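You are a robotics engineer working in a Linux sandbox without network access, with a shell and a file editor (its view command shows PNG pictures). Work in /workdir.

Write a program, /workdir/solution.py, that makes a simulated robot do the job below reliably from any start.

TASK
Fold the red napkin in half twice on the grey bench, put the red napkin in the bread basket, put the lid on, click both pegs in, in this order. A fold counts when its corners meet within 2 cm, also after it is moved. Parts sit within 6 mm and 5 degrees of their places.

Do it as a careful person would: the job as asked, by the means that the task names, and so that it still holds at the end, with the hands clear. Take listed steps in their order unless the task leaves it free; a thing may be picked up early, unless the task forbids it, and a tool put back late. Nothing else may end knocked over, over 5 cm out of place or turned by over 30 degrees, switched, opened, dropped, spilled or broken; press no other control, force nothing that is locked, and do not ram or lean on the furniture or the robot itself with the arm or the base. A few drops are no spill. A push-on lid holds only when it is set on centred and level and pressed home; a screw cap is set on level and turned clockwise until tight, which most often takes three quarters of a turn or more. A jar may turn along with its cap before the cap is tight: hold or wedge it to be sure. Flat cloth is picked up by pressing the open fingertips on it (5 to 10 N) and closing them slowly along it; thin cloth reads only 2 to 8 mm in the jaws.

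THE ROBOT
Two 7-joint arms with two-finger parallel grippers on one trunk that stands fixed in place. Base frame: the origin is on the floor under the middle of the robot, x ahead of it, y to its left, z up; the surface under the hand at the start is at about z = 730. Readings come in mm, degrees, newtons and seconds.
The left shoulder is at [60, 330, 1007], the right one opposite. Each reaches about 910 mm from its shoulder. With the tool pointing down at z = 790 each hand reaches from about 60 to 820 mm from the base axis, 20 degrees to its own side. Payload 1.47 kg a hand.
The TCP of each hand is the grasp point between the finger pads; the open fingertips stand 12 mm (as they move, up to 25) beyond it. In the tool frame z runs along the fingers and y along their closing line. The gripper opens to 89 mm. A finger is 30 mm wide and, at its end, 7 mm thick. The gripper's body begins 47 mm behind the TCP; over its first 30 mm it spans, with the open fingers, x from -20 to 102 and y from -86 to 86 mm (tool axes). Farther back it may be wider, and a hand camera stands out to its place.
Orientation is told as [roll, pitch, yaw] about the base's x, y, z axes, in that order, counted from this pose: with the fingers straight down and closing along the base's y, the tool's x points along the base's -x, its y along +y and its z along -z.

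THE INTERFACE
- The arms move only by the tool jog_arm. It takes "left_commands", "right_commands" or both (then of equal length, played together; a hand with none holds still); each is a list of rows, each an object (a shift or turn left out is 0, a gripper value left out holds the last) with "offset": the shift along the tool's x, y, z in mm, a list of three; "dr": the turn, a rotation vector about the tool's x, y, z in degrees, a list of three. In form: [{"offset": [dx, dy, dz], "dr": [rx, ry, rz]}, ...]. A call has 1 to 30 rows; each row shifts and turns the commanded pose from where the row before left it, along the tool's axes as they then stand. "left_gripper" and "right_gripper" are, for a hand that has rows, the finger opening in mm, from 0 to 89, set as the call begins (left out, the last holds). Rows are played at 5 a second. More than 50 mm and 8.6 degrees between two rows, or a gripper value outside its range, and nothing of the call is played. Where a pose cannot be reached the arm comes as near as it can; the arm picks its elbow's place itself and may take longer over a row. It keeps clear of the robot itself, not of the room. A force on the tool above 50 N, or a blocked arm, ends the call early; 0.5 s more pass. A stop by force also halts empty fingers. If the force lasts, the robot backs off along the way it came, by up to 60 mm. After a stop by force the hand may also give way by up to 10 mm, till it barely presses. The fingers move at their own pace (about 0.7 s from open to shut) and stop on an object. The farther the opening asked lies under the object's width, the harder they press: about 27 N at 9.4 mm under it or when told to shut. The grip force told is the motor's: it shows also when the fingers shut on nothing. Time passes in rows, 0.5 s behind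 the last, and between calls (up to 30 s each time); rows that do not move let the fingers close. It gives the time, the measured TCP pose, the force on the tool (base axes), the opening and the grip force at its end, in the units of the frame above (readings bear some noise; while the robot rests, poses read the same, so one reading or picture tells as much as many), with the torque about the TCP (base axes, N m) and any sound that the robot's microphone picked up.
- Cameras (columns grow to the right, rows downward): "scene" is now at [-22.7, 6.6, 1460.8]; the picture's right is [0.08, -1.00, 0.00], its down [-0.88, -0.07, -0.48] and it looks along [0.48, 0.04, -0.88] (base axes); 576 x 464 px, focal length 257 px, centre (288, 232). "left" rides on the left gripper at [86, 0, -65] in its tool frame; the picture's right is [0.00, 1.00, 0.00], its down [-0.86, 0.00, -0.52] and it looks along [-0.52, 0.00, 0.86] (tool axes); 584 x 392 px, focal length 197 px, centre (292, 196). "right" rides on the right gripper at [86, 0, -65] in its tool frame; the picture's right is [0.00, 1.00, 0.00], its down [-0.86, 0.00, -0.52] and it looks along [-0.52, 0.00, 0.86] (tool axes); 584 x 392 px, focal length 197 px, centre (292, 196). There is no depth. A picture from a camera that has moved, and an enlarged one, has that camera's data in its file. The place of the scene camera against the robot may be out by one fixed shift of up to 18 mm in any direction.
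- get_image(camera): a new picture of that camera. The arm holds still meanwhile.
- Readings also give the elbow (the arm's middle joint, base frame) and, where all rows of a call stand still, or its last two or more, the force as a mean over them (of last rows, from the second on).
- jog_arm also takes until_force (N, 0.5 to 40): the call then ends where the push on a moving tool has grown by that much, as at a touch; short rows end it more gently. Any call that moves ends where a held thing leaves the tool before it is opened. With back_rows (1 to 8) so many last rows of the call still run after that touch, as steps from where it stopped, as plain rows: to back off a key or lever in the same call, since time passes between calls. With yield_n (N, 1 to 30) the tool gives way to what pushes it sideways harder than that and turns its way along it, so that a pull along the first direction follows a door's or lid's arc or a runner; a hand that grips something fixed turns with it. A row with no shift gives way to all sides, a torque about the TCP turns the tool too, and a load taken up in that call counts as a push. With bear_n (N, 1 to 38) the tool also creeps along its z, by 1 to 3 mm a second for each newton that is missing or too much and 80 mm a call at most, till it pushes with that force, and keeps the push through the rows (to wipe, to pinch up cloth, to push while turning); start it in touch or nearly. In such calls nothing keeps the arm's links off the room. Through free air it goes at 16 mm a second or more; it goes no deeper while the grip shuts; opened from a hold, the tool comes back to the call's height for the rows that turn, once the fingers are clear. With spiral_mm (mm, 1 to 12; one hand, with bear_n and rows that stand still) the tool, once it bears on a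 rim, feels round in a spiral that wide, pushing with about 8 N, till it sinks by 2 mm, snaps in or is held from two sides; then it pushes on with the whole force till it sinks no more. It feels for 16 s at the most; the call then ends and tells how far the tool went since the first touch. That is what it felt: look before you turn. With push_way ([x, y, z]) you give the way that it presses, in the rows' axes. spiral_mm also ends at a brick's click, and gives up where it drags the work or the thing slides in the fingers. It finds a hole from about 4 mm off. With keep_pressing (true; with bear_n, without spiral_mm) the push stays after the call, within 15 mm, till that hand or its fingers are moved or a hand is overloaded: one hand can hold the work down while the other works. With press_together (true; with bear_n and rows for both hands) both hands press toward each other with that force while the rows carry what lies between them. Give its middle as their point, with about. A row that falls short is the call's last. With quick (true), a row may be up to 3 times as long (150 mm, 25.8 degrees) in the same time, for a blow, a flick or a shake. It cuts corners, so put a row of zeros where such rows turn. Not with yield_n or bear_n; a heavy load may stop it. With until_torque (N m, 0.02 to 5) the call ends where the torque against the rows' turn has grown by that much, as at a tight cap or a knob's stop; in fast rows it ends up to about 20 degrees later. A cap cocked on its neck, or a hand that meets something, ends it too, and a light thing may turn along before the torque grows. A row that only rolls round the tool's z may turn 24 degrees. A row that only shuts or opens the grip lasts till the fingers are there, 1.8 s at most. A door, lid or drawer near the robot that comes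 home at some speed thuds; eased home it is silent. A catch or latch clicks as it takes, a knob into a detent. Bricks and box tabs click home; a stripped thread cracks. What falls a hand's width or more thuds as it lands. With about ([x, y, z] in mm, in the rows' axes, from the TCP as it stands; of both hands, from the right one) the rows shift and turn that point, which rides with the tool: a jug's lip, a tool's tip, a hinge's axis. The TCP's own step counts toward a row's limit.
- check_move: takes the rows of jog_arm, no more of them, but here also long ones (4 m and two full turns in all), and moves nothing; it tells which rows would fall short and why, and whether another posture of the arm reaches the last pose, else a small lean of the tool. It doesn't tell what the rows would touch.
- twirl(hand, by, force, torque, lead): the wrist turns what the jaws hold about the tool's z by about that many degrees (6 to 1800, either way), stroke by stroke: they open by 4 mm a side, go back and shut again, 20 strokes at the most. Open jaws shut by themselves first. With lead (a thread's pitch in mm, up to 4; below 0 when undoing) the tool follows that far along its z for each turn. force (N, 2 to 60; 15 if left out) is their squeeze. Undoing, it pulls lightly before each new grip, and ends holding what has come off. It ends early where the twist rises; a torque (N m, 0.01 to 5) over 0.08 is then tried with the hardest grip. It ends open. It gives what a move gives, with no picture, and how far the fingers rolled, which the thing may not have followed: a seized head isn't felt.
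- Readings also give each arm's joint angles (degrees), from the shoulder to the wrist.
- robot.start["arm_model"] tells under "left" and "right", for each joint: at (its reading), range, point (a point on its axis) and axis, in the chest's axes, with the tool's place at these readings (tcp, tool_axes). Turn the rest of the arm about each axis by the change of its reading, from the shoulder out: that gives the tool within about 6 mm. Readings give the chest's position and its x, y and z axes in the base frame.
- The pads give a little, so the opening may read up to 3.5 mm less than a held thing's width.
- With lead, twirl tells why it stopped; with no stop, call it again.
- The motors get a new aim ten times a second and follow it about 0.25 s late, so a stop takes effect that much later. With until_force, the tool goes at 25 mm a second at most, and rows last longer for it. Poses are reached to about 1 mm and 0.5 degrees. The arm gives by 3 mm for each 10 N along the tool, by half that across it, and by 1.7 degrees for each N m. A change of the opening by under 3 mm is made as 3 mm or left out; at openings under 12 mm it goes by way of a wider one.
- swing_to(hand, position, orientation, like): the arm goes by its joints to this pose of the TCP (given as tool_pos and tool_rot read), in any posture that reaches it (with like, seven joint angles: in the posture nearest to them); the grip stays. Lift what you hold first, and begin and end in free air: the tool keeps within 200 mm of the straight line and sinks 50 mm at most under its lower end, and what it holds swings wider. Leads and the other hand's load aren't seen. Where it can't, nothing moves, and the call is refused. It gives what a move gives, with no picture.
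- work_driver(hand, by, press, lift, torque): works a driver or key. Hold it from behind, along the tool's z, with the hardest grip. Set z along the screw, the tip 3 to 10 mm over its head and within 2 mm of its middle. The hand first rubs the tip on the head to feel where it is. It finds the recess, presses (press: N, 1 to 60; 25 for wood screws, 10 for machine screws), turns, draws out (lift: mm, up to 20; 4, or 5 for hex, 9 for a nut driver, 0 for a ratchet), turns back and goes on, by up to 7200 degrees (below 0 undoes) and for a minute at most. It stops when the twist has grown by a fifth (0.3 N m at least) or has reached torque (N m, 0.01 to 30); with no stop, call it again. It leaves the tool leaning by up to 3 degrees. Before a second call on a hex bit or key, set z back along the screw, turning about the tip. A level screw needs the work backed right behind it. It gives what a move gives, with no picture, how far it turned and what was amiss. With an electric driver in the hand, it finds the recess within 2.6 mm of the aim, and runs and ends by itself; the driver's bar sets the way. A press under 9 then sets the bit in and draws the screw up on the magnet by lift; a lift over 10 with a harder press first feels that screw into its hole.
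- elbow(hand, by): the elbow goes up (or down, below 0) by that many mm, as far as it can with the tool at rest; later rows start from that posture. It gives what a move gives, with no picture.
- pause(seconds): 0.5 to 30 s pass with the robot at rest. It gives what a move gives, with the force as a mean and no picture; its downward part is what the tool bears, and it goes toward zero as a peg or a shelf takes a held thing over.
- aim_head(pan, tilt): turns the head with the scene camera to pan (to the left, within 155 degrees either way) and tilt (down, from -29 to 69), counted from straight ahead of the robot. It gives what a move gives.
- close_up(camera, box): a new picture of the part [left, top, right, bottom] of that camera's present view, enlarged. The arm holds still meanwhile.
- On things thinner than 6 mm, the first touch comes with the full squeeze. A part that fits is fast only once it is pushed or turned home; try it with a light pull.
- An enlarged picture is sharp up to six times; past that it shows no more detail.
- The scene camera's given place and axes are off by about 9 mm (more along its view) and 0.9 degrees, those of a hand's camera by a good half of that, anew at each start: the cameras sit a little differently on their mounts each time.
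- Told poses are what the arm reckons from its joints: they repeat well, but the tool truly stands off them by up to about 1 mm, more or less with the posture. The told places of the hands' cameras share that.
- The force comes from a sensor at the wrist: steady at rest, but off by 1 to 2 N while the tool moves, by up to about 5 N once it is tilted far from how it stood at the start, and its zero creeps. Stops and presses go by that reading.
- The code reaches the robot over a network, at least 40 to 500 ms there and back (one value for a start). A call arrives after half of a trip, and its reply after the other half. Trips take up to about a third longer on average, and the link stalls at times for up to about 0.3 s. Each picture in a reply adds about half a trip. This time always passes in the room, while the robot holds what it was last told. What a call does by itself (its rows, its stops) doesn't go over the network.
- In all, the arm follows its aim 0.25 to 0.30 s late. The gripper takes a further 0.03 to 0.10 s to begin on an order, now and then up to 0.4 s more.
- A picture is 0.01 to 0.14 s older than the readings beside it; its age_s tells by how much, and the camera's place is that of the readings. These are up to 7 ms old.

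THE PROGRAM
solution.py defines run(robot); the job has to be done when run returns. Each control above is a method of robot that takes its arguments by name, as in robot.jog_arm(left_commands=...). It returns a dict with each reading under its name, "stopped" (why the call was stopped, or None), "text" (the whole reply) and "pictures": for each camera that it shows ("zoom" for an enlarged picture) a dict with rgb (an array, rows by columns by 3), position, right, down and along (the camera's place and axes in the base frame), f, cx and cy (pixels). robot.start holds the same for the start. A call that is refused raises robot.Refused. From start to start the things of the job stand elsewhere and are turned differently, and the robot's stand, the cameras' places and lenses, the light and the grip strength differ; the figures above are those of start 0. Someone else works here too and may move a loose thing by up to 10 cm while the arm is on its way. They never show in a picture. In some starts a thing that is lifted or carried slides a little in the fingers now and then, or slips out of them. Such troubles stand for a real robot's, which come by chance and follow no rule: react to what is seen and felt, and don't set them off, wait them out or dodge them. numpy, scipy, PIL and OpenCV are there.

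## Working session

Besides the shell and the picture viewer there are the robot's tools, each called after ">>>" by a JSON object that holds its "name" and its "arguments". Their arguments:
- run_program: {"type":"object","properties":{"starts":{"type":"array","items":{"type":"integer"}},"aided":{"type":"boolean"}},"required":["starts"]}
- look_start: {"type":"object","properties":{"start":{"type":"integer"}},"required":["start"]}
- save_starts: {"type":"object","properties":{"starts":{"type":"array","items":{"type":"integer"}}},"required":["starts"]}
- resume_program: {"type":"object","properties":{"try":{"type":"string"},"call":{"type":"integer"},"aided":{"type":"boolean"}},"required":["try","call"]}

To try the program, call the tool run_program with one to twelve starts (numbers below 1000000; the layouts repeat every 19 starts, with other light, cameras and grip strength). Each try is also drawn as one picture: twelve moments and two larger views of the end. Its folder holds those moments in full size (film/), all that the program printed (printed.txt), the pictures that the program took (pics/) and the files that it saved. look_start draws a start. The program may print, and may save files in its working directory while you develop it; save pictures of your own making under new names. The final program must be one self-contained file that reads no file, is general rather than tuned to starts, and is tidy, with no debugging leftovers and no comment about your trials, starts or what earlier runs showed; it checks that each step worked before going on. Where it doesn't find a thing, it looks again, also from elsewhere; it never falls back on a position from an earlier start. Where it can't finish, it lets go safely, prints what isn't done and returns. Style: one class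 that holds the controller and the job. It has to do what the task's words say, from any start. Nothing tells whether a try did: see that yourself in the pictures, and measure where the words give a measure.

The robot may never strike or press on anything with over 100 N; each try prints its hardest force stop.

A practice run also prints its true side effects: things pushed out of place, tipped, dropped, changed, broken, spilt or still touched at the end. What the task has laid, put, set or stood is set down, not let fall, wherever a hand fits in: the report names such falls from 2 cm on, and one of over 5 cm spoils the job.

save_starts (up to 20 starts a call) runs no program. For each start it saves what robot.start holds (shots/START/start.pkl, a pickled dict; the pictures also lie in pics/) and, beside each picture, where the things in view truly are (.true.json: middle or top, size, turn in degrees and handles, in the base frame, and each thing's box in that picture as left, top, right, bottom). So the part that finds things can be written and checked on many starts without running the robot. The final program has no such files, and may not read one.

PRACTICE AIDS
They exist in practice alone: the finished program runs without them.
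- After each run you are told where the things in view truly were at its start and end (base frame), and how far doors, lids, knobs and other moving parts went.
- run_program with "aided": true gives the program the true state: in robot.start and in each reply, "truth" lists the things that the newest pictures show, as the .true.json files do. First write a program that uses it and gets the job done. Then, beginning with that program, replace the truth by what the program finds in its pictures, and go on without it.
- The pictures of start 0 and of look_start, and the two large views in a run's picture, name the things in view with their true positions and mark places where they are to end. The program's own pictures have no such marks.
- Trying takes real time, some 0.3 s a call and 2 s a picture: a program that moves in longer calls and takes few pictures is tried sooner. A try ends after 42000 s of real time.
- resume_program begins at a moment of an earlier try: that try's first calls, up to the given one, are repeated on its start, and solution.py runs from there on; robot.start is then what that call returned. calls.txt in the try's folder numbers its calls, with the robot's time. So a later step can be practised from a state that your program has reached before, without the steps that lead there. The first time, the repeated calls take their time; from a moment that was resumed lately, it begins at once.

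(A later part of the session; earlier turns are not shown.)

```bash
cd /workdir; cat src/e_rigid.py src/g_job.py
```

```text
    # ------------------------------------------------------------ the lid

    def let_go(self, hand, opening, rise=60.):
        """Open a little and rise."""
        self.hold([hand], 1, grip=opening)
        pose = self.pose(hand)
        self.go({hand: [shifted(pose, -25 * pose.axes[:, 2]), self.hover(hand, pose, rise, opening)]}, step=25.)

    def take_knob(self, hand, pose, opening):
        """Come down on the lid's knob and close on it. Gives the pose at which it was taken."""
        self.go({hand: shifted(pose, UP * 22)}, grip=opening)
        if self.move({hand: pose}, step=6., until_force=8):
            raise RuntimeError('the fingers landed on the knob')
        self.hold([hand], 1, grip=0)
        if not 12 < self.opening(hand) < 36:
            raise RuntimeError('the knob was missed')
        self.taken[hand] = self.pose(hand)
        return self.pose(hand)

    def carry_lid(self, hand, centre, yaw=None, level=0.):
        """Take the lid by its knob and set it down at centre, with its holes along yaw, so high over the bench."""
        lid = self.lid
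        yaw = lid.yaw if yaw is None else yaw
        options = [(wrist_yaw(hand, lid.centre, lid.yaw + 90 + a), wrist_yaw(hand, centre, yaw + 90 + b))
                   for a in (0, 180) for b in (0, 180)]
        (pick_yaw, _), (put_yaw, _) = min(options, key=lambda o: max(o[0][1], o[1][1], 110) + .3 * abs(o[0][0] - o[1][0]))
        pick = self.aim(hand, at(lid.centre, KNOB_GRIP), pick_yaw, 50)
        self.travel({hand: shifted(pick, UP * 75)}, grip=50, settle=1)
        view = self.picture(hand)
        pair = find_hole_pair(view, lid.centre, TAB_TOP, LID_HOLE)
        seen = pair.centre if pair else find_knob(view, lid.centre, 40)
        if seen is None or norm(at(seen) - lid.centre) > 10:
            raise RuntimeError('the lid is no longer where it was')
        held = self.take_knob(hand, shifted(pick, (pair or lid).centre - lid.centre), 50)
        put = make_pose(at(centre, held.tip[2] - BENCH_Z + level), put_yaw, spin(UP * (put_yaw - pick_yaw)) @ held.lean)
        self.make_room(hand, centre)
        self.go({hand: shifted(held, UP * 75)}, step=20.)
        self.go({hand: make_pose(at(centre, KNOB_GRIP + 75), put.yaw, put.lean)}, step=30.)
        if self.opening(hand) < 12:
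            raise RuntimeError('the lid slipped out')
        self.travel({hand: shifted(put, UP * 26)}, height=put.tip[2] + 26 - BENCH_Z)
        for force in (4, 6, 8):
            self.move({hand: shifted(put, -UP * 5)}, step=4., until_force=force)
            if self.pose(hand).tip[2] < put.tip[2] + 7 or not level:
                break
        else:
            raise RuntimeError('the lid does not sink onto the basket')
        lid.centre, lid.yaw, lid.level = at(centre), yaw, level + TAB_TOP
        self.let_go(hand, 50)

    def lid_spot(self):
        """A place for the lid that both hands reach."""
        near = (self.basket.centre[:2] + vec(0, 330) + vec(self.wall - 380, 0)) / 2
        for room in (175, 160, 145):
            spot = self.free_spot(HANDS, room, lambda xy: np.linalg.norm(xy - near, axis=1), [self.lid], 140, 180)
            if spot is not None:
                return spot
        raise RuntimeError('there is no room to set the lid down')

    def measure_lid(self, hand):
        """Measure the lid. One that lies askew on something is set down flat instead."""
        if self.locate(hand, self.lid):
            return
        views = [self.look(hand, at(self.lid.centre + vec(x, 0, 0), 50), 260, 330) for x in (-110, 20)]
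        knobs = [find_knob(view, self.lid.centre, 170) for view in views]
        if any(knob is None for knob in knobs):
            raise RuntimeError("the lid's knob is not seen")
        knob, spot = meeting_point(views, knobs), self.lid_spot()
        pick = self.aim(hand, knob + UP * (KNOB_GRIP - KNOB_MIDDLE), bearing(outward(hand, knob)) + 180, 64)
        self.travel({hand: shifted(pick, UP * 50)}, grip=64)
        held = self.take_knob(hand, pick, 64)
        self.taken[hand] = make_pose(at(spot, KNOB_GRIP), held.yaw, held.lean)
        self.make_room(hand, spot)
        raise RuntimeError('the lid lies askew')

    # ------------------------------------------------------------ the pegs

    def examine(self, hand, peg):
        """Look at a peg from close above. Gives the peg as it lies now."""
        centre = peg.centre
        for _ in range(3):
            found = self.note_pegs(self.look(hand, centre, 60, 200, pitch=0., grip=40), make_grid(centre, 60, .5))
            if found and min(norm(peg.centre - centre) for peg in found) < 30:
                return min(found, key=lambda peg: norm(peg.centre - centre))
            found = found or self.note_pegs(self.look(hand, centre, 190, 380), make_grid(centre, 190, 1.2))
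            if not found:
                break
            centre = min((peg.centre for peg in found), key=lambda place: norm(place - centre))
        raise RuntimeError('a peg is no longer where it was')

    def peg_grips(self, hand, peg, by_pin=False):
        """Ways to take a lying peg as (cost, pose, opening), best first: across its head, or else by its ends."""
        kinds = [(offset, askew, 38 + abs(askew) / 4, abs(offset + 11) + abs(askew) / 2)
                 for offset in (-19, -11, -3, 3) for askew in (0, -12, 12)]
        kinds += [(0, 90 + askew, 58, 25 + abs(askew)) for askew in (0, -6, 6)]
        kinds = [(offset, turn + flip, opening, cost) for offset, turn, opening, cost in kinds for flip in (0, 180)]
        floor, grips = peg.centre - UP * PEG_RADIUS, []
        spared = [peg] + [self.lid, self.basket] * int(floor[2] > BENCH_Z + 1)
        for offset, turn, opening, cost in [(PIN_GRIP, 180, 26, 0)] if by_pin else kinds:
            yaw = bearing(peg.way) + turn
            tip = floor + offset * peg.way + UP * 5
            pitch = self.aim(hand, tip, yaw, opening, uneven=7.).lean @ heading(yaw)
            pose = self.aim(hand, tip + .18 * pitch * heading(yaw), yaw, opening, uneven=7.)
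            sink = min(fingertips(pose, width)[:, 2].min() for width in (opening, opening - 14)) - floor[2] - 1.5
            pose = shifted(pose, -UP * sink)
            cost += self.strain(hand, pose, opening, spared) + .03 * wrist_yaw(hand, pose.tip, yaw)[1]
            cost += 2 * norm(pose.lean) if by_pin else 6 * max(self.mishaps - 1, 0) * self.chance.random()
            grips.append((cost, pose, opening))
        return sorted(grips, key=lambda grip: grip[0])

    def take_peg(self, hand, peg, pose, opening):
        """Close a hand on a lying peg. Gives the pose at which it was taken."""
        self.make_room(hand, pose.tip)
        self.travel({hand: shifted(pose, -pose.axes[:, 2] * 28)}, grip=opening, height=80.)
        if self.move({hand: pose}, step=6., until_force=8) and self.pose(hand).tip[2] > pose.tip[2] + 4:
            raise RuntimeError('the fingers landed on something beside the peg')
        self.hold([hand], 1, grip=40 if opening > 50 else 0)
        if not self.holding(hand):
            raise RuntimeError('the peg was missed')
        self.pegs = [other for other in self.pegs if other is not peg]
        self.taken[hand] = self.pose(hand)
        return self.pose(hand)

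    def move_peg(self, hand, peg, spot):
        """Bring a peg to spot, its pin away from the robot; one that lies by the wall is only drawn off it."""
        _, pose, opening = self.peg_grips(hand, peg)[0]
        held = self.take_peg(hand, peg, pose, opening)
        if opening > 50:
            spot, rotation = peg.centre - vec(85, 0, 0), np.eye(3)
            self.go({hand: shifted(held, vec(-85, 0, 1.5))}, step=12.)
        else:
            middle = bearing(outward(hand, spot)) + 180
            turns = [wrap(way - bearing(peg.way)) + lap for way in (0, 45, -45, 90) for lap in (-360, 0, 360)]
            turn = next((turn for turn in turns if abs(held.yaw + turn - middle) < 140), middle - held.yaw)
            rotation = spin(UP * turn)
            put = make_pose(at(spot, PEG_RADIUS) + rotation @ (held.tip - peg.centre), held.yaw + turn, rotation @ held.lean)
            self.make_room(hand, spot)
            self.travel({hand: shifted(put, UP * 10)}, height=self.headroom(held.tip, spot))
            if not self.holding(hand):
                raise RuntimeError('the peg slipped out')
            self.move({hand: shifted(put, -UP * 1.5)}, step=4., until_force=3)
        self.let_go(hand, opening)
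        self.pegs.append(SimpleNamespace(centre=at(spot, PEG_RADIUS), way=rotation @ peg.way, whole=True))
        return self.pegs[-1]

    def lay_peg(self, hand, peg):
        """Lay down a peg that stands on its head."""
        way = unit(at((self.wall - BENCH_DEPTH / 2, 0)) - at(peg.centre))
        pose = self.aim(hand, peg.centre - UP * 2.5, bearing(way), 44)
        held = self.take_peg(hand, peg, pose, 44)
        tilted = make_pose(peg.centre + 40 * way + UP * 11.5, held.yaw, -way * 45)
        self.go({hand: [shifted(held, UP * 25), shifted(tilted, UP * 12)]}, step=20.)
        self.move({hand: shifted(tilted, -UP * 12)}, step=4., until_force=3)
        self.let_go(hand, 44)

    def headroom(self, start, end):
        """How high fingertips have to pass between two places."""
        points = np.linspace(start, end, 30)
        return 105. if min(weave_distance(points, thing).min() for thing in (self.lid, self.basket)) < 70 else 38.

    def fetch_peg(self):
        """Take a loose peg by its pin with the left hand."""
        if not self.pegs:
            raise RuntimeError('no loose peg is seen')
        peg = min(self.pegs, key=lambda peg: self.peg_grips('left', peg, by_pin=True)[0][0])
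        for _ in range(5):
            hand = 'left' if peg.centre[1] > -100 else 'right'
            peg = self.examine(hand, peg)
            if not peg.whole:
                self.lay_peg(hand, peg)
                continue
            cost, pose, opening = self.peg_grips('left', peg, by_pin=True)[0]
            if hand == 'left' and cost < 12:
                return self.take_peg(hand, peg, pose, opening)
            near = (peg.centre[:2] + 2 * vec(self.wall - 320, 130)) / 3
            spot = self.free_spot({hand, 'left'}, 70, lambda xy: np.linalg.norm(xy - near, axis=1), [peg], edge=130, back=200)
            peg = self.move_peg(hand, peg, spot)
        raise RuntimeError('the peg does not lie so that its pin can be taken')

    def hand_over(self, insert, seat):
        """Pass the peg, held by its pin, to the right hand, so that it hangs upright at the pose insert."""
        head_way = unit((0, -1, 1))
        place = vec(min(self.wall - 300, 540), max(self.basket.centre[1] + 380, 40), BENCH_Z + 75)
        give = make_pose(place, 270, (0, -45, 0))
        top = place - give.axes[:, 2] * (PEG_RADIUS - 1.5) + head_way * (PIN_GRIP + PEG_LENGTH / 2)
        frame = tool_axes(180, (0, 45, 0)) @ tool_axes(insert.yaw).T
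        take = make_pose(top + frame @ (insert.tip - seat), *yaw_and_lean(frame @ insert.axes))
        take.yaw = wrist_yaw('right', take.tip, take.yaw)[0]
        self.travel({'left': give, 'right': shifted(take, head_way * 60)}, grip={'left': 0, 'right': 40}, height=75.)
        if not self.holding('left'):
            raise RuntimeError('the peg slipped out')
        self.go({'left': give, 'right': shifted(take, head_way * 22)}, settle=1)
        if self.move({'right': take}, step=6., until_force=6):
            raise RuntimeError('the right hand met the peg end on')
        self.hold(['right'], 1, grip=0)
        if not 14 < self.opening('right') < 25:
            raise RuntimeError('the right hand missed the peg')
        self.taken['right'] = self.peg_home = make_pose(at(place + vec(0, -60, 0), 24), take.yaw, take.lean)
        self.peg_ready = True
        self.hold(['left'], 1, grip=40)
        self.go({'left': shifted(give, -give.axes[:, 2] * 60)}, step=20., settle=1)

    def hole_pose(self, hole, outside, height, opening):
        """The right hand's pose so far outside and over the top of a seated peg, closing along the lid's rim."""
        out = unit(at(hole) - self.basket.centre)
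        poses = [self.aim('right', at(hole, PEG_TOP + height) + outside * out, bearing(way), opening) for way in (out, -out)]
        return min(poses, key=lambda pose: self.strain('right', pose, opening, [self.basket, self.lid]))

    def stand_peg(self, index):
        """Stand a peg in one of the holes, through the lid's tab."""
        hole, sightings = self.seats[index], []
        if not self.holding('right'):
            self.fetch_peg()
            self.hand_over(self.hole_pose(hole, 3, -HEAD_GRIP, 40), at(hole, PEG_TOP))
        middle = bearing(outward('right', hole)) + 180
        for yaw in sorted((middle - 90, middle + 90), key=lambda yaw: abs(yaw - self.pose('right').yaw)):
            sightings += find_holes(self.look('right', hole, 35, 200, yaw, 0.), hole, BLOCK_TOP, BASKET_HOLE, 25)[:1]
        if len(sightings) < 2 or norm(sightings[0][1] - sightings[1][1]) > 8:
            raise RuntimeError('the hole for the peg is not seen')
        self.seats[index] = (sightings[0][1] + sightings[1][1]) / 2
        insert = self.hole_pose(self.seats[index], 3, -HEAD_GRIP, 40)
        self.travel({'right': shifted(insert, UP * 30)}, height=110., settle=1)
        if not self.holding('right'):
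            raise RuntimeError('the peg slipped out')
        self.peg_ready = self.snapped = False
        self.move({'right': shifted(insert, UP * 2)}, step=4., until_force=10)
        for _ in range(2):
            if self.pose('right').tip[2] - insert.tip[2] > 11:
                self.hold(['right'], 3, bear_n=10, spiral_mm=4)
        pose = self.pose('right')
        if pose.tip[2] - insert.tip[2] > 11:
            self.go({'right': shifted(pose, UP * 30)}, step=15.)
            raise RuntimeError('the peg does not enter its hole')
        self.seats[index] += (pose.tip - insert.tip) * vec(1, 1, 0)
        self.let_go('right', 40, 38.)

    def press_peg(self, index):
        """Press a standing peg with closed fingers. Gives by how much it is higher than a seated one in the end.

        A slow push would tip the basket, so the pushes are short, each a little deeper than the last.
        """
        pose = self.hole_pose(self.seats[index], 0, 0, 0)
        inward, seated, proud = -outward('right', pose.tip), skimming(pose, 0, 0).tip[2], np.inf
        self.hold(['right'], 1, grip=0)
        self.travel({'right': skimming(pose, 0, 18)}, height=PEG_TOP + 28, settle=1)
        for depth in (14, 21, 25, 29, 33, 37, 37, 0):
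            touched = self.move({'right': shifted(pose, -UP * 4)}, step=3., until_force=2)
            top = self.pose('right')
            proud = top.tip[2] - seated if touched else np.inf
            if not (touched and depth) or (proud < 4 if self.snapped else proud < 1.5 and depth > 21):
                break
            self.move({'right': shifted(top, 2 * inward - 2.5 * UP)}, settle=1)
            top = self.pose('right')
            self.move({'right': [shifted(top, depth * (BEND * inward - UP)), shifted(top, 2.5 * UP - 2 * inward),
                                 shifted(top, 12 * UP - 2 * inward)]}, limit=True)
        self.go({'right': self.hover('right', pose, 50, 0)})
        return proud

    def pull_peg(self, index):
        """Try a standing peg with a light pull. Gives whether it is fast; a loose one comes out and stays in the hand."""
        pose = self.hole_pose(self.seats[index], 3, 3 - HEAD_GRIP, 50)
        self.travel({'right': shifted(pose, UP * 32)}, grip=50, height=PEG_TOP + 20, settle=3)
        idle = self.force('right')[2]
        self.move({'right': pose}, step=5., until_force=6)
        self.hold(['right'], 1, grip=0)
        held = self.pose('right')
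        self.move({'right': shifted(held, UP * 22)}, step=6., settle=3)
        if self.force('right')[2] > idle - .9:
            self.taken['right'] = self.peg_home
            return False
        self.move({'right': held}, step=6., settle=1)
        self.let_go('right', 50, 38.)
        return True

    def peg_stands(self, index):
        """Whether a peg's head shows over one of the holes."""
        top = at(self.seats[index], PEG_TOP + 4)
        grid = make_grid(top, 40, .7)
        head = colours(*top_view(self.look('right', top, 50, 200, pitch=0.), grid, PEG_TOP + 4)).peg
        return head[np.linalg.norm(grid.xy - top[:2], axis=-1) < 12].mean() > .35

    # ------------------------------------------------------------ the job

    def advance_napkin(self):
        """Look at the napkin and do what it needs next. Gives whether it lies folded in the basket."""
        self.ease_arms()
        napkin, last, self.last = self.view_napkin(), self.last, None
        limit, open_way = min(18 + self.redone, 21), heading(FIRST_FOLD * (self.folds == 1))
        if np.mean(weave_distance(self.heap, self.basket) < -12) > .3:
            self.stowed = self.folds == 2 and self.stowed_miss() < limit - 3
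            if not self.stowed:
                self.redone, self.folds = self.redone + 1, 0
                self.shift_napkin(napkin, self.zone)
        elif not self.folds:
            self.prepare_napkin(napkin, last)
        elif fold_miss(napkin, open_way, self.folds) > limit:
            side, self.redone, self.folds = heading(FIRST_FOLD if self.folds == 1 else 45), self.redone + 1, 0
            self.spread(napkin, find_holds(napkin, side), top_only=True)
        elif self.folds == 1:
            self.fold_again(napkin)
            self.folds = 2
        else:
            self.locate('right', self.basket)
            self.put_napkin(napkin)
        return self.stowed

    def prepare_napkin(self, napkin, last):
        """Take one step toward a napkin that lies flat on a clear bench, and fold it once when it does."""
        if self.clear_zone(napkin):
            return
        line, ear, area = find_middle_line(napkin), find_dog_ear(napkin), napkin.area / NAPKIN ** 2
        if line:
            top = -unit(line.way + across(line.way))
            curled = next((out for out, most in ((top, 7.5), (-top, 12)) if self.curl(napkin, out) > most + 1.5 * self.flips), None)
            if curled is None:
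                self.fold_once(line)
                self.folds, self.passes, self.area, self.way = 1, 0, .5, None
            else:
                self.flips += 1
                self.spread(napkin, corner_holds(napkin, curled), flip=True)
        elif last == 'spread' and area > .6:
            self.smooth(napkin, -self.way)
        elif ear is not None:
            self.spread(napkin, corner_holds(napkin, ear), flip=self.curl(napkin, ear) > 9 or self.passes > 5 and self.chance.random() < .4)
        else:
            before, self.area = self.area, area
            self.spread(napkin, find_holds(napkin), top_only=area < min(.7, before + .06))

    def put_lid(self):
        """Bring the lid onto the basket, by way of a place that both hands reach. Gives whether it is seated."""
        self.heap = self.lane = np.zeros((0, 2))
        self.ease_arms()
        if self.lid.level > TAB_TOP:
            self.measure_lid('right')
            self.basket.centre, self.basket.yaw = self.lid.centre, self.lid.yaw
            self.seats = [at(hole, BLOCK_TOP) for hole in self.lid.holes]
            return True
        if norm((self.lid.centre - SHOULDER['right'])[:2]) > 690:
            self.measure_lid('left')
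            self.carry_lid('left', self.lid_spot(), self.basket.yaw)
        else:
            if not self.locate('right', self.basket):
                raise RuntimeError("the basket's holes are not seen")
            self.measure_lid('right')
            self.carry_lid('right', self.basket.centre, self.basket.yaw, BLOCK_TOP)
        return False

    def click_peg(self, index):
        """Stand a peg in a hole, unless one stands there, and click it home."""
        self.ease_arms()
        if not (self.mishaps and not self.holding('right') and self.peg_stands(index)):
            self.stand_peg(index)
        proud = self.press_peg(index)
        if not (self.snapped and proud < 4 or self.pull_peg(index) and proud < 2):
            raise RuntimeError('the peg does not click in')
        self.snapped = False
        return True

    def put_back(self, hands):
        """Set down what these hands hold, where they took it, and open them."""
        homes = {hand: self.taken[hand] for hand in hands if hand in self.taken and self.opening(hand) > .6}
        self.taken = {hand: pose for hand, pose in self.taken.items() if hand not in hands}
        if homes:
            self.travel({hand: shifted(pose, UP * 24) for hand, pose in homes.items()}, height=130.)
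            self.move({hand: shifted(pose, UP * 1) for hand, pose in homes.items()}, step=5., until_force=4)
        self.hold(hands, 1, grip={hand: min(max(self.opening(hand) + 18, 40), 89) for hand in hands})
        self.go({hand: self.hover(hand, self.pose(hand), 60, 60) for hand in hands}, step=25., within=40.)

    def recover(self):
        """Empty the hands, but for a peg that is ready for its hole, and map the bench anew."""
        self.peg_ready = self.peg_ready and self.holding('right')
        if self.mount:
            self.put_back(HANDS[:1] if self.peg_ready else HANDS)
            self.rest(*HANDS)
            self.ease_arms()
        else:
            self.calibrate()
            for hand in HANDS:
                self.straighten(hand)
        self.survey((0, -50, 40)[self.mishaps % 3])
        if not self.stowed:
            self.plan_zone()
        self.lost = False

    def work(self, step, rounds):
        """Repeat a step till it says that its part is done, and recover from what goes wrong. Gives whether it is."""
        self.mishaps = 0
        for _ in range(rounds):
            try:
                if self.lost:
                    self.recover()
                if step():
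                    return True
            except (RuntimeError, self.robot.Refused) as trouble:
                print('Trying again:', trouble)
                self.lost, self.mishaps = True, self.mishaps + 1
        return False

    def run(self):
        parts = [('fold the napkin twice and put it in the basket', self.advance_napkin, 50), ('put the lid on', self.put_lid, 18),
                 ('click the first peg in', lambda: self.click_peg(0), 14), ('click the second peg in', lambda: self.click_peg(1), 14)]
        while parts and self.work(*parts[0][1:]):
            parts.pop(0)
        try:
            if parts:
                self.put_back(HANDS)
            self.rest(*HANDS)
        except (RuntimeError, self.robot.Refused) as trouble:
            print('The hands are not drawn back:', trouble)
        print('Not done: ' + '; '.join(part[0] for part in parts) if parts else 'The job is done.')


def run(robot):
    Job(robot).run()
```

```bash
cd /workdir; cat src/f_cloth.py
```

```text
    # ------------------------------------------------------------ room for the napkin

    def plan_zone(self):
        """Choose where the napkin is spread, between the basket and the lid, and the way in which it enters the basket."""
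        xy, near = self.bench_grid(4.).xy.reshape(-1, 2), self.wall - BENCH_DEPTH
        right = xy[weave_distance(xy, self.basket) < 0, 1].max()
        left = xy[weave_distance(xy, self.lid) < 0, 1].min()
        x, y = max(near + 185, 370 + near / 2), max(right + 195, min(0, left - 230))
        if self.rack and self.rack.centre[1] - 46 < y + 195:
            y = max(self.rack.centre[1] - 241, (right + self.rack.centre[1] - 46) / 2)
        self.zone = at((x, y))
        entries = [heading(self.basket.yaw + turn) for turn in (0, 90, 180, 270)]
        approach = lambda entry: np.array([self.basket.centre - u * entry + v * across(entry)
                                           for u in range(190, 370, 15) for v in range(-90, 91, 15)])
        self.entry = min(entries, key=lambda entry: norm(approach(entry).mean(0) - self.zone) + self.off_bench(approach(entry)))
        self.lane = np.vstack([xy[(abs(xy[:, 1] - y) < 205) & (xy[:, 0] < x + 270)][::7], approach(self.entry)[:, :2]])

    def off_bench(self, points):
        """By how much points come too near to the bench's edge or to the wall."""
        return max(0, self.wall - BENCH_DEPTH + 15 - points[:, 0].min(), points[:, 0].max() - self.wall + 15)

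    def view_napkin(self):
        """Map the napkin from above, wherever it lies."""
        centre = at(self.heap.mean(0)) if len(self.heap) else self.zone
        for _ in range(3):
            hand = hand_for(centre)
            other = HANDS[hand == 'left']
            self.travel({hand: self.viewpoint(hand, centre, 480), other: self.rest_pose(other)}, settle=2)
            view, grid = self.picture(hand, centre, 245), make_grid(centre, (290, 250), 1.2)
            napkin = map_napkin(view, grid)
            if napkin and napkin.whole:
                self.heap = grid.xy[napkin.mask][::40]
                self.note_pegs(view, grid)
                self.check_weaves(view, napkin)
                return napkin
            points = find_napkin(self.picture(hand), self.bench_grid())
            if not len(points):
                break
            centre = at((points.min(0) + points.max(0)) / 2)
        raise RuntimeError('the napkin is not seen')

    def clear_zone(self, napkin):
        """Move one thing that is in the napkin's way, if there is any. Gives whether there was."""
        if weave_distance(self.lane, self.lid).min() < 0:
            spot = self.free_spot(['left'], 168, lambda xy: np.linalg.norm(xy - self.lid.centre[:2], axis=1), [self.lid], 135, 170)
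            if spot is not None:
                self.measure_lid('left')
                self.carry_lid('left', spot)
                return True
        room = lambda peg, points: np.linalg.norm(points - peg.centre[:2], axis=1).min()
        pegs = [peg for peg in self.pegs if room(peg, self.lane) < 35 or room(peg, self.heap) < 50]
        if not pegs:
            return self.seek_peg(napkin)
        peg = max(pegs, key=lambda peg: room(peg, self.heap))
        if room(peg, self.heap) < 32:
            self.uncover(napkin, peg)
            return True
        hand = 'left' if norm((peg.centre - SHOULDER['left'])[:2]) < 690 or peg.centre[1] > 0 else 'right'
        peg = self.examine(hand, peg)
        if not peg.whole:
            self.lay_peg(hand, peg)
            return True
        spot = self.free_spot([hand], 48, lambda xy: np.linalg.norm(xy - peg.centre[:2], axis=1), [peg], 80, 150)
        if spot is None:
            raise RuntimeError('there is no room for a peg')
        self.move_peg(hand, peg, spot)
        return True

    def seek_peg(self, napkin):
        """If a peg is missing from the map, look for it on the bench and then under the napkin. Gives whether it did."""
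        if len(self.pegs) > 1 or self.searches > 3:
            return False
        self.searches += 1
        self.survey((-50, 40)[self.searches % 2])
        if sum(peg.whole for peg in self.pegs) < 2:
            distance = lambda xy, point: np.linalg.norm(xy - point[:2], axis=1)
            spot = self.free_spot(HANDS, 110, lambda xy: .3 * distance(xy, self.zone) - np.minimum(distance(xy, napkin.centre), 260),
                                  edge=130, back=220, for_napkin=True)
            self.shift_napkin(napkin, self.zone if spot is None else spot)
        return True

    def uncover(self, napkin, peg):
        """Lift the napkin off a peg that it touches."""
        away = unit(napkin.centre - at(peg.centre))
        inner = self.heap[np.linalg.norm(self.heap - peg.centre[:2], axis=1) > 55]
        place = at(inner[np.argmin(np.linalg.norm(inner - (peg.centre + 45 * away)[:2], axis=1))])
        hand = 'left' if place[1] > -20 else 'right'
        pose = min((self.cloth_pose(hand, place, bearing(away) + turn) for turn in (0, 180)), key=lambda pose: self.strain(hand, pose, 50))
        self.make_room(hand, place)
        self.pinch({hand: pose}, 50, 8)
        pull = 95 * away
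        pull[0] = max(pull[0], min(0, self.wall - BENCH_DEPTH + 150 - place[0]))
        self.go({hand: [shifted(pose, UP * height + share * pull) for height, share in ((60, .25), (60, .9), (25, 1))]}, step=25.)
        self.let_go(hand, 60, 90.)

    # ------------------------------------------------------------ holding cloth

    def cloth_pose(self, hand, place, yaw, leans=(), uneven=1.):
        """A pose with both fingertips about level that leans at least as far as each of leans says."""
        pose = self.aim(hand, place, yaw, 50, uneven)
        lean = pose.lean
        for least in leans:
            lean = lean + max(0, norm(least) - lean @ unit(least)) * unit(least)
        return make_pose(place, pose.yaw, lean)

    def press(self, poses, opening, force):
        """Set the fingertips on the napkin and bear on it."""
        low = {hand: skimming(pose, opening, 2) for hand, pose in poses.items()}
        self.travel({hand: shifted(pose, UP * 22) for hand, pose in low.items()}, grip=opening, height=95.)
        self.move(low, step=6., until_force=force)
        for _ in range(5):
            self.hold(poses, 2, bear_n=force)
            if all(self.force(hand)[2] > force / 2 for hand in poses):
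                break

    def pinch(self, poses, opening, force):
        """Press the open fingertips on the napkin and close them along it."""
        self.press(poses, opening, force)
        if self.hold(poses, 1, grip=0, bear_n=force, limit=True):
            self.hold(poses, 1, grip=0, bear_n=force)
        self.taken.update(poses)
        self.move({hand: shifted(self.pose(hand), UP * 12) for hand in poses})
        if not all(.6 < self.opening(hand) < 17 for hand in poses):
            raise RuntimeError('the napkin was not caught')

    def pair_poses(self, centre, height, gap, askew, turn=0., pitch=0., uneven=40.):
        """Both hands side by side about centre, facing along turn, the fingers pitched that way.

        They close across the line between them, cameras outside, but for the turn that askew gives for each.
        """
        ways = {hand: -SIDE[hand] * heading(turn + 90) for hand in HANDS}
        return {hand: self.cloth_pose(hand, at(centre - way * gap / 2, height), bearing(way) + askew[hand],
                                      [lean_apart(gap) * way, pitch * heading(turn)], uneven) for hand, way in ways.items()}

    def both(self, stations, **options):
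        """Take both hands through pairs of poses."""
        self.go({hand: [station[hand] for station in stations] for hand in HANDS}, within=25., **options)

    # ------------------------------------------------------------ spreading the napkin

    def pair_grips(self, holds, inset):
        """Ways for both hands to take two holds, so far inside the edge, with their costs."""
        places = [hold.place if hold.inward is None else hold.place + min(10 + inset, 30) * hold.corner * hold.way + inset * hold.inward
                  for hold in holds]
        line = places[0] - places[1]
        turn, gap = wrap(bearing(line) - 90), norm(line)
        if abs(turn) > 105 or min(place[0] for place in places) < self.wall - BENCH_DEPTH + 15:
            return
        for flipped in [()] + [('left',), ('right',)] * (gap > 225) + [HANDS] * (gap > 290):
            cost, poses, turned, strains = .2 * max(0, abs(turn) - 55) + 3 * len(flipped), {}, {}, []
            for hand, hold, place in zip(HANDS, holds, places):
                turned[hand] = -SIDE[hand] * 180 * (hand in flipped)
                square, middle = 180 + SIDE[hand] * 90 + turn, bearing(outward(hand, place)) + 180
                bent, most = wrap(bearing(hold.way) - square), np.clip(gap - 110, 15, 65)
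                yaw = np.clip(square + np.clip(bent, -most, most) + turned[hand], middle - 160, middle + 160)
                poses[hand] = self.cloth_pose(hand, place, yaw, [lean_apart(gap) * heading(yaw - turned[hand])])
                strains.append(self.strain(hand, shifted(poses[hand], UP * 3), 50))
                cost += .5 * abs(square + bent + turned[hand] - yaw) + strains[-1]
                cost += 3 * max(0, abs(square - turn + turned[hand] - 180 + SIDE[hand] * 30) - 160)
            left, right = (hull(poses[hand], 50) @ unit(line) for hand in HANDS)
            cost += 5 * max(0, 10 - left.min() + right.max())
            spare = sum(min(10 + inset, 30) if hold.corner else 17 for hold in holds)
            if max(strains) < 70:
                yield cost, SimpleNamespace(poses=poses, askew=turned, reach=NAPKIN - 4 - spare, edge=holds[0].inward is not None,
                                            aside=.3 * (holds[1].beyond - holds[0].beyond))

    def choose_holds(self, napkin, pairs, inset):
        """The best grip on a pair of holds, if any, and the way along x to lay the napkin with the same face down.

        An edge that led the last time is passed over. Chance helps after many passes.
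        """
        choices = []
        for merit, holds in sorted(pairs, key=lambda pair: -pair[0])[:25]:
            merit += 20 * (self.passes > 4) * self.chance.random()
            for a, b in (holds, holds[::-1]):
                way = 1 if (napkin.centre - a.place) @ across(a.place - b.place) > 0 else -1
                again = way == self.way and unit(a.place - b.place)[1] > .8
                choices += [(merit - cost - 25 * again, grip, way) for cost, grip in self.pair_grips((a, b), inset)]
        return max(choices, key=lambda choice: choice[0])[1:] if choices else (None, 0)

    def spread(self, napkin, pairs, top_only=False, flip=False):
        """Lift the napkin with both hands, draw it taut and lay it out with a long drag.

        A pinch astride the edge takes all layers there; one that is set inside it takes only the top layer.
        """
        inset = 38 if top_only else 10
        grip, way = self.choose_holds(napkin, pairs, inset)
        self.passes += 1
        if grip is None:
            return self.shift_napkin(napkin, self.zone)
        gap = norm(grip.poses['left'].tip - grip.poses['right'].tip)
        pair = lambda x, height, gap: self.pair_poses(vec(x, self.zone[1] + grip.aside, 0), height, gap, grip.askew)
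        length, far = NAPKIN - 10 + 35 * (gap < 230), min(790, self.wall - 110)
        near = self.wall - BENCH_DEPTH + (20 + inset if grip.edge and gap > 270 else 150)
        way = 1 if far - near < NAPKIN - 30 else -way if flip else way
        end = max(self.zone[0] + (190 if grip.edge else 150) * way, near)
        start, top = np.clip(end - way * (length + 70), 270, far), length + 20
        self.pinch(grip.poses, 50, 8)
        lifted = pair(start, top, gap)
        stations = [{hand: self.hover(hand, self.pose(hand), 50, 0) for hand in HANDS}]
        for share in (.25, .5, .75):
            poses = {hand: between(stations[0][hand], lifted[hand], share) for hand in HANDS}
            apart = poses['left'].tip - poses['right'].tip
            poses = {hand: shifted(pose, SIDE[hand] * (gap * unit(apart) - apart) / 2) for hand, pose in poses.items()}
            back = max((self.hover(hand, pose, 0, 0).tip - pose.tip for hand, pose in poses.items()), key=norm)
            stations.append({hand: self.hover(hand, shifted(pose, back), 0, 0) for hand, pose in poses.items()})
        self.heap, self.way = self.zone[None, :2], way
        self.both(stations + [lifted], step=35.)
        if gap < grip.reach - 8 and all(self.opening(hand) > .6 for hand in HANDS):
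            self.move(pair(start, top, grip.reach + 6), step=10., until_force=3.5)
            gap = min(norm(self.pose('left').tip - self.pose('right').tip) - 3, grip.reach)
        else:
            self.hold(HANDS, 4)
        path = (start + way * 50, top - 35), (start + way * (top - 60), 45), (end, 14)
        self.both([pair(x, height, gap) for x, height in path], step=35.)
        self.hold(HANDS, 1, grip=60)
        self.both([pair(end + way * 10, 70, gap)])
        self.last = 'spread'

    def smooth(self, napkin, way):
        """Press on one edge of the napkin and draw it that way along x, which rolls out what lies folded under it."""
        inner = napkin.grid.xy[morph(napkin.mask, cv2.MORPH_ERODE, 14 / napkin.grid.step)]
        ends = {hand: inner[np.argmax(inner @ vec(way, SIDE[hand] * .5))] for hand in HANDS}
        line = ends['left'] - ends['right']
        places = {hand: inner[np.argmin(np.linalg.norm(inner - ends[hand] + SIDE[hand] * .12 * line - vec(5 * way, 0), axis=1))] for hand in HANDS}
        line, middle = at(places['left']) - at(places['right']), at(places['left'] + places['right']) * vec(.5, .5, 1)
        goal = middle + vec(100 * way, np.clip(self.zone[1] - napkin.centre[1], -20, 20), 0)
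        goal[0] = np.clip(goal[0], max(self.wall - BENCH_DEPTH + 20, 290), min(self.wall - 100, 830))
        pair = lambda middle, line: self.pair_poses(middle, 0, norm(line), dict.fromkeys(HANDS, 0), bearing(line) - 90)
        first, last = pair(middle, line), pair(goal, norm(line) * unit(line * vec(.4, 1, 0)))
        if line[1] < 130 or abs(line[0]) > 90 or any(self.strain(hand, poses[hand], 0) > 30 for poses in (first, last) for hand in HANDS):
            return
        self.press(first, 0, 4)
        self.move({hand: shifted(self.pose(hand), last[hand].tip - first[hand].tip) for hand in HANDS}, step=12., bear_n=4)
        self.go({hand: self.hover(hand, self.pose(hand), 50, 0) for hand in HANDS}, within=25.)
        self.heap = self.zone[None, :2]

    def curl(self, napkin, out):
        """How high the spread napkin's corner that points along out stands, judged by a second, slanting look."""
        tip = farthest(napkin, out)
        over = tip - 210 * out
        hand = hand_for(over)
        yaw = min((bearing(out) + 90, bearing(out) - 90), key=lambda yaw: wrist_yaw(hand, over, yaw)[1])
        self.make_room(hand, over + vec(0, -SIDE[hand] * 100, 0))
        self.travel({hand: self.viewpoint(hand, over, 190, yaw, 20.)}, settle=2)
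        view = self.picture(hand, tip, 80)
        slanted = map_napkin(view, make_grid(tip - 25 * out, 90, 1.2))
        if slanted is None:
            raise RuntimeError("the napkin's corner is not seen")
        slopes = [(tip - place) @ out / (place[2] - BENCH_Z) for place in (view.place, napkin.seen_from)]
        return 2 + (farthest(slanted, out) - tip) @ out / (slopes[0] - slopes[1])

    # ------------------------------------------------------------ folding

    def crowding(self, points):
        """How badly cloth at these points would meet things or leave the bench (0: not at all)."""
        return 4 * max(15 - self.clearance(points).min(), self.off_bench(points))

    def lay_fold(self, poses, wanted, turn, askew, pitch):
        """Lift the napkin by the ridge that both hands hold, and lay both halves down together.

        The fold leads, against the way turn, and the napkin's middle ends near the place wanted.
        """
        def laid(goal, along, height, share=1.):
            return self.pair_poses(goal - along * heading(turn), height, gap, askew, turn, pitch * share)

        def cost(goal):
            stations = laid(goal, -140, 170, .4), laid(goal, -5, 45), laid(goal, end, low), laid(goal, 95, low, .7)
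            return (.1 * norm(goal - wanted) + self.crowding(goal + swept)
                    + sum(self.strain(hand, pose, wide) for poses in stations for hand, pose in poses.items()))

        left, right = (at(poses[hand].tip) for hand in HANDS)
        gap, centre, first = norm(left - right), (left + right) / 2, wrap(bearing(left - right) - 90)
        wide, hang, end = 44 - pitch / 3.5, (NAPKIN - RIDGE) / 2, 88 - RIDGE / 2
        low = max(10, 7 + max(BENCH_Z - hull(pose, wide)[:, 2].min() for pose in laid(wanted, end, 0).values()))
        swept = np.array([u * heading(turn) + v * (gap / 2 + 25) * heading(turn + 90)
                          for u in range(-90, 140, 20) for v in np.linspace(-1, 1, 15)])
        goal = min((wanted + vec(x, y, 0) for x in range(-100, 61, 20) for y in range(-60, 61, 20)), key=cost)
        start = goal + 140 * heading(turn)
        stations = [self.pair_poses(centre + share * (start - centre), hang + 34, gap, askew, first + share * (turn - first))
                    for share in (0, .33, .67, 1)]
        self.heap = goal[None, :2]
        self.both([{hand: shifted(pose, UP * 100) for hand, pose in poses.items()}] + stations, step=25., settle=4)
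        self.hanging()
        path = (-135, hang + 14, .4), (-85, hang - 16, .7), (end - 70, 45), (end - 25, max(30, low)), (end, low)
        self.both([laid(goal, *step) for step in path], step=25.)
        self.hold(HANDS, 1, grip=wide)
        self.both([laid(goal, 95, low, .7), laid(goal, 105, 80, .3)], step=20.)

    def hanging(self):
        if min(self.opening(hand) for hand in HANDS) < .6:
            raise RuntimeError('the napkin slipped out')

    def ridge_poses(self, left, right, askew):
        """Both hands closing across the line through two places on the bench."""
        return self.pair_poses((left + right) / 2, 0, norm(left - right), askew, wrap(bearing(left - right) - 90), uneven=0.)

    def fold_once(self, line):
        """Pinch up the middle line of the spread napkin and fold it there."""
        askew, self.stripe = {'left': -180, 'right': 0}, line.stripe
        poses = self.ridge_poses(*(line.ends[hand] - 20 * SIDE[hand] * line.way - 1.5 * across(line.way) for hand in HANDS), askew)
        self.pinch(poses, RIDGE, 8)
        self.lay_fold(poses, self.zone + vec(10, 0, 0), FIRST_FOLD, askew, 0)

    def off_middle(self, place, way):
        """How far to the left of a place on its fold the halved napkin's middle lies, by the stripes under the right hand."""
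        napkin = map_napkin(self.picture('right', place, 65), make_grid(place, 75, 1.))
        offset = find_stripe(napkin, place, way) - self.stripe if napkin else np.inf
        if abs(offset) > 13:
            raise RuntimeError("the napkin's middle is not where it was seen")
        return offset

    def unpinch(self, height):
        """Set down the ridge that the right hand holds so high, and spread it again."""
        self.move({'right': shifted(self.pose('right'), -UP * height)}, step=4., until_force=6)
        self.hold(['right'], 2, bear_n=10)
        self.hold(['right'], 4, grip=RIDGE, bear_n=10)

    def pinch_fold(self, pose, way):
        """Pinch both layers of the halved napkin where they are joined; a pinch that takes only one is spread again."""
        for outward_by in (0, 2, -3):
            self.pinch({'right': shifted(pose, -outward_by * way)}, RIDGE, 12)
            if self.opening('right') > 2.6:
                return
            self.unpinch(12)
        raise RuntimeError('only one layer of the napkin was caught')

    def fold_again(self, napkin):
        """Fold the halved napkin across its middle.

        A pinch takes both layers only where they are joined. So the right hand pinches the fold and draws
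        it aside, which raises a ridge in both layers. The left fingers, low and a little open, keep that
        ridge on the middle line and then close on it.
        """
        centre, way, _ = bounding_box(napkin, FIRST_FOLD)
        fold, askew = edge_middle(napkin, centre, -way) + 17 * way, dict.fromkeys(HANDS, 0)
        poses = self.ridge_poses(fold + RIDGE_GAP * way, fold, askew)
        self.travel({hand: shifted(pose, UP * 45) for hand, pose in poses.items()}, {'left': GUIDE, 'right': RIDGE}, settle=2)
        middle = self.off_middle(fold, way) * across(way)
        left, right = skimming(shifted(poses['left'], middle), GUIDE, 5), shifted(poses['right'], middle - 1.5 * across(way))
        self.go({'left': left}, step=12.)
        self.pinch_fold(right, way)
        self.go({'left': [left, shifted(left, -DRAW * way), shifted(left, 2 * UP - DRAW * way)],
                 'right': [shifted(right, 5 * UP - drawn * way) for drawn in (0, DRAW, DRAW)]}, step=8., settle=1)
        self.hold(['left'], 1, grip=0)
        if not 2.45 < self.opening('left') < 8:
            self.let_go('left', RIDGE)
            self.unpinch(5)
            raise RuntimeError('the ridge in the napkin was missed')
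        poses = {hand: shifted(pose, middle - DRAW * way) for hand, pose in poses.items()}
        self.taken.update(poses)
        self.lay_fold(poses, self.zone + vec(85, 0, 0), 0, askew, 40)

    # ------------------------------------------------------------ into the basket, and out of it

    def scoop(self, pose, out):
        """Push the napkin's edge up against the inner finger, which stands still at pose.

        The hand tilts as it closes, so that the outer finger stays on the bench. A poor hold is spread again.
        """
        def posed(width):
            tilt = np.degrees(np.arcsin(STACK / (max(width, 24) + 7)))
            return make_pose(pose.tip + max(width, 6) / 2 * out, pose.yaw, pose.lean - tilt * out)

        def slide(width, step):
            goal = posed(width)
            goal.tip[2] = self.pose('right').tip[2]
            self.move({'right': goal}, step, width, settle=1, bear_n=12)

        self.press({'right': posed(SCOOP + 6)}, SCOOP + 6, 12)
        for width in np.arange(26, SCOOP, 12)[::-1]:
            slide(width, 10.)
        slide(0, 3.)
        self.move({'right': shifted(self.pose('right'), UP * 12)}, settle=1)
        if not 2.2 < self.opening('right') < 15:
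            self.move({'right': shifted(self.pose('right'), -UP * 12)}, step=4., until_force=6)
            slide(SCOOP + 6, 5.)
            raise RuntimeError('not all layers of the napkin were caught')
        self.taken['right'] = posed(0)

    def put_napkin(self, napkin):
        """Take the twice folded napkin by its last fold, which holds all layers, and draw it over a side of the basket into it."""
        centre, way, _ = bounding_box(napkin, 0)
        out, basket = -way, self.basket.centre
        self.entry = entry = heading(bearing(self.entry) + wrap(self.basket.yaw - bearing(self.entry), 90))
        place, turn = edge_middle(napkin, centre, out) - SCOOP * out, wrap(bearing(entry) - bearing(out))
        arm = norm(place - centre)
        easiest = 180 + (bearing(outward('right', place)) + bearing(outward('right', basket)) - turn) / 2
        yaw = easiest + wrap(bearing(out) + 90 - easiest, 180)
        pick, ready = self.cloth_pose('right', place, yaw, uneven=0.), basket - (200 + arm) * entry

        def stations(path):
            return [make_pose(tip, pick.yaw + turned, self.cloth_pose('right', tip, yaw + turned, [lean * entry], 40.).lean)
                    for tip, turned, lean in path]

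        def middle(share):
            return centre + 90 * share * (1 - share) * out + share ** 2 * (ready - centre)

        self.make_room('right', place)
        self.scoop(pick, out)
        self.go({'right': stations((at(middle(share) + arm * heading(bearing(out) + share * turn), 22), share * turn, 0)
                                   for share in np.linspace(0, 1, 9))}, step=22.)
        self.heap = basket[None, :2]
        path = (-185, 85, 0), (-110, 95, 0), (-40, 75, 0), (30, 50, 5), (110 - SCOOP, 25, 10), (95 - SCOOP, 10, 10)
        self.go({'right': stations((at(basket + along * entry, height), turn, lean) for along, height, lean in path)}, step=22.)
        self.let_go('right', 40, 90.)

    def stowed_miss(self):
        """About how far the corners of the napkin in the basket lie from each other."""
        centre = at(self.basket.centre, 10)
        napkin = map_napkin(self.look('right', centre, 170, 400), make_grid(centre, 190, 1.2), 10.)
        inside = napkin and box_distance(napkin.outline, centre, self.basket.yaw, (BASKET_INNER, BASKET_INNER)).max() < 8
        return fold_miss(napkin, -self.entry, 2) if inside else np.inf

    def shift_napkin(self, napkin, goal):
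        """Lift the napkin with one hand, also out of the basket, and lay it down about goal."""
        inner = napkin.grid.xy[morph(napkin.mask, cv2.MORPH_ERODE, 12 / napkin.grid.step)][::7]
        depth = box_distance(inner, self.basket.centre, self.basket.yaw, (BASKET_INNER, BASKET_INNER))
        merit = np.minimum(abs(depth + 10), 70) - 20 * (depth > 0) - .1 * np.linalg.norm(inner - napkin.centre[:2], axis=1)
        merit += np.minimum(self.clearance(inner, [self.basket]), 50) + 8 * self.chance.random(len(inner))
        place = at(inner[np.argmax(merit)])
        inside = weave_distance(place, self.basket) < 0
        hand = 'right' if inside or place[1] + goal[1] < 0 else 'left'
        poses = [self.cloth_pose(hand, at(place, 4 * inside), self.basket.yaw + turn) for turn in (0, 90, 180, 270)]
        pose = min(poses, key=lambda pose: self.strain(hand, shifted(pose, UP * 3), 50, [self.basket] * int(inside))
                   + .1 * max(wrist_yaw(hand, point, pose.yaw)[1] for point in (place, goal)))
        self.make_room(hand, min(place, goal, key=lambda point: SIDE[hand] * point[1]) - vec(0, SIDE[hand] * 60, 0))
        self.pinch({hand: pose}, 50, 8)
        self.taken[hand] = self.cloth_pose(hand, goal, pose.yaw)
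        stations = [self.hover(hand, pose, height, 0) for height in (150, 300)]
        stations += [self.aim(hand, at(goal + vec(x, 0, 0), height), pose.yaw) for x, height in ((80, 330), (50, 200), (-70, 18))]
        self.heap = goal[None, :2]
        self.go({hand: stations}, step=30., within=25.)
        self.let_go(hand, 60, 90.)
```

```bash
cd /workdir; cat dev/ed.py; echo ----; cat dev/t50.py; echo ----; cat dev/t44.py; echo; echo ----; cat dev/t40.py; echo ---; cat dev/mock.py; echo ---; cat build.sh
```

```text
def sub(path, old, new, count=1):
    s = open(path).read(); assert s.count(old) >= 1, (path, old[:60]); open(path, 'w').write(s.replace(old, new, count))
def cut(path, start, end, new):
    s = open(path).read(); i = s.index(start); j = s.index(end, i) if end else len(s); open(path, 'w').write(s[:i] + new + s[j:])
G, H, B, C, D, E, F, J = ['/workdir/src/' + n + '.py' for n in 'a_geometry a_hand b_things c_cloth d_control e_rigid f_cloth g_job'.split()]
----
import sys; sys.path.insert(0,'/workdir/dev')
from looks import *
D=pickle.load(open('dev/folded.pkl','rb')); R={}
for e in D:
    e['view'].rgb=cv2.imdecode(e['view'].rgb,1)[:,:,::-1].copy()
    st=e['tag']=='stowed'; folds=1 if e['tag']=='half' else 2
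    nap=map_napkin(e['view'],make_grid(at(e['truth']['centre']),(290,250),1.2),10. if st else 2.)
    Q=np.array(e['truth']['own_corners']); M=spatial.distance.squareform(spatial.distance.pdist(Q)); true=np.sort(M,1)[:,1].max() if folds==1 else M.max()
    if 'way' not in e: continue
    R.setdefault(e['tag'],[]).append((int(true),int(min(99,fold_miss(nap,e['way'],folds))),e['name']))
for t,L in R.items(): print(t,' '.join('%d/%d'%(a,b)+('('+n+')' if (a<20)!=(b<(15 if t=='stowed' else 18)) else '') for a,b,n in sorted(L)))
----
import sys; sys.path.insert(0,'/workdir/dev')
import mock; from mock import *
mode=sys.argv[1]
for d in sorted(glob.glob('runs/129_*')):
    S=glob.glob(d+'/state_[fhq]*.pkl')
    if not S: S=glob.glob(d+'/state_*.pkl')
    if not S: print(d,'no state'); continue
    n=0
    for e in load(d):
        if e['tag'][0]=='p' and e['tag'][-1]!='s' and e['truth'] and e['truth']['lies_open']<.8:
            n+=1
            if n>(3 if mode=='spread' else 1): break
            nap=map_napkin(e['view'],make_grid(at(e['truth']['centre']),(290,250),1.2))
            job=Job(Mock()); vars(job).update(pickle.load(open(S[0],'rb'))); job.taken={}; job.way=None
            if mode=='spread':
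                g,w=job.choose_holds(nap,find_holds(nap),10)
                report('%s %s aside %s'%(d[5:],e['tag'],None if g is None else int(g.aside)),job,lambda:job.spread(nap,find_holds(nap)))
            else:
                job.survey=lambda s:None; job.pegs=job.pegs[:1]
                report('%s %s from %s'%(d[5:],e['tag'],nap.centre[:2].round()),job,lambda:job.seek_peg(nap)); print('   to',job.heap.round(),'zone',job.zone[:2].round())

----
import sys; sys.path.insert(0,'/workdir/dev')
import mock; from mock import *
Job.off_middle=lambda s,p,w:1.
for name,job,nap in cases('half',[118]):
    m=job.robot; 
    for h,p in {'left':job.viewpoint('left',nap.centre,480),'right':job.rest_pose('right')}.items(): m.P[h]=p.tip-TIP*p.axes[:,2]; m.R[h]=p.axes; m.yaw[h]=p.yaw
    job.state.update(m.read())
    report(name,job,lambda:job.fold_again(nap))
    L=[p for h,p in m.trace if h=='left']; R=[p for h,p in m.trace if h=='right']
    print('   min gap', min(int(spatial.distance.cdist(hull(a,22),hull(b,47)).min()) for a,b in zip(L[:20],R[:20])))
---
import sys; sys.path.insert(0,'/workdir/dev')
from looks import *
import re
exec(''.join(open(f).read() for f in sorted(glob.glob('/workdir/src/[d-g]_*.py'))))
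class Mock:
    class Refused(Exception): pass
    def __init__(s):
        s.P={h:vec(400,SIDE[h]*440,1035) for h in HANDS}; s.R={h:tool_axes(180+SIDE[h]*90) for h in HANDS}; s.o={h:50. for h in HANDS}; s.yaw={h:180+SIDE[h]*90. for h in HANDS}
        s.worst=-999; s.low=999; s.roll=0; s.rows=0; s.start=s.read(); s.trace=[]
    def read(s,f=0):
        o=dict(stopped=None,text='')
        for h in HANDS:
            tip=s.P[h]+TIP*s.R[h][:,2]; mid=bearing(outward(h,tip))+180
            o.update({h+'_tool_pos':s.P[h].tolist(),h+'_tool_rot':Rotation.from_matrix(s.R[h]@TOOL_DOWN).as_euler('xyz',degrees=True).tolist(),h+'_opening':s.o[h],h+'_finger_force':27.*(s.o[h]<6),h+'_ft_force':[0,0,f],h+'_joint angles':[0,0,0,100,0,50,SIDE[h]*(s.yaw[h]-mid)]})
        return o
    def jog_arm(s,**k):
        for h in HANDS:
            if h+'_gripper' in k: s.o[h]=max(k[h+'_gripper'],3.6)
            for r in k.get(h+'_commands',[]):
                assert norm(r['offset'])<=50 and norm(r.get('dr',[0]))<=8.6,r
                s.P[h]=s.P[h]+s.R[h]@r['offset']; s.R[h]=s.R[h]@spin(r.get('dr',[0,0,0]))
                y,l=yaw_and_lean(s.R[h]); s.yaw[h]+=wrap(y-s.yaw[h]); p=make_pose(s.P[h]+TIP*s.R[h][:,2],s.yaw[h],l); s.rows+=1; s.trace.append((h,p))
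                s.worst=max(s.worst,overreach(h,p)); s.roll=max(s.roll,abs(s.yaw[h]-bearing(outward(h,p.tip))-180))
        return s.read(k.get('bear_n',0))
def cases(tag,runs):
    for run in runs:
      for d in sorted(glob.glob(f'runs/{run}_*')):
        S={int(re.findall(r'(\d+)\.pkl',f)[0]):f for f in glob.glob(d+'/state_[fhq]*.pkl')}
        for e in load(d):
            if e['call'] in S and e['truth'] and e['tag'].startswith(tag):
                job=Job(Mock()); vars(job).update(pickle.load(open(S[e['call']],'rb'))); job.taken={}
                yield d[5:],job,map_napkin(e['view'],make_grid(at(e['truth']['centre']),(290,250),1.2)); break
def report(name,job,f):
    try: f(); r='ok'
    except RuntimeError as e: r=str(e)
    m=job.robot; room=min(job.clearance(q[q[:,2]<BENCH_Z+54],[job.basket]).min() for q in (hull(p,40) for h,p in m.trace) if (q[:,2]<BENCH_Z+54).any())
    print(name,r,'rows',m.rows,'over %d roll %d lean %d room %d'%(m.worst,m.roll,max(norm(p.lean) for h,p in m.trace),room))
---
#!/bin/sh
cd /workdir; cat src/*.py dev/debug.py "$@" > solution.py; python3 -c "import ast;ast.parse(open('solution.py').read())"
```

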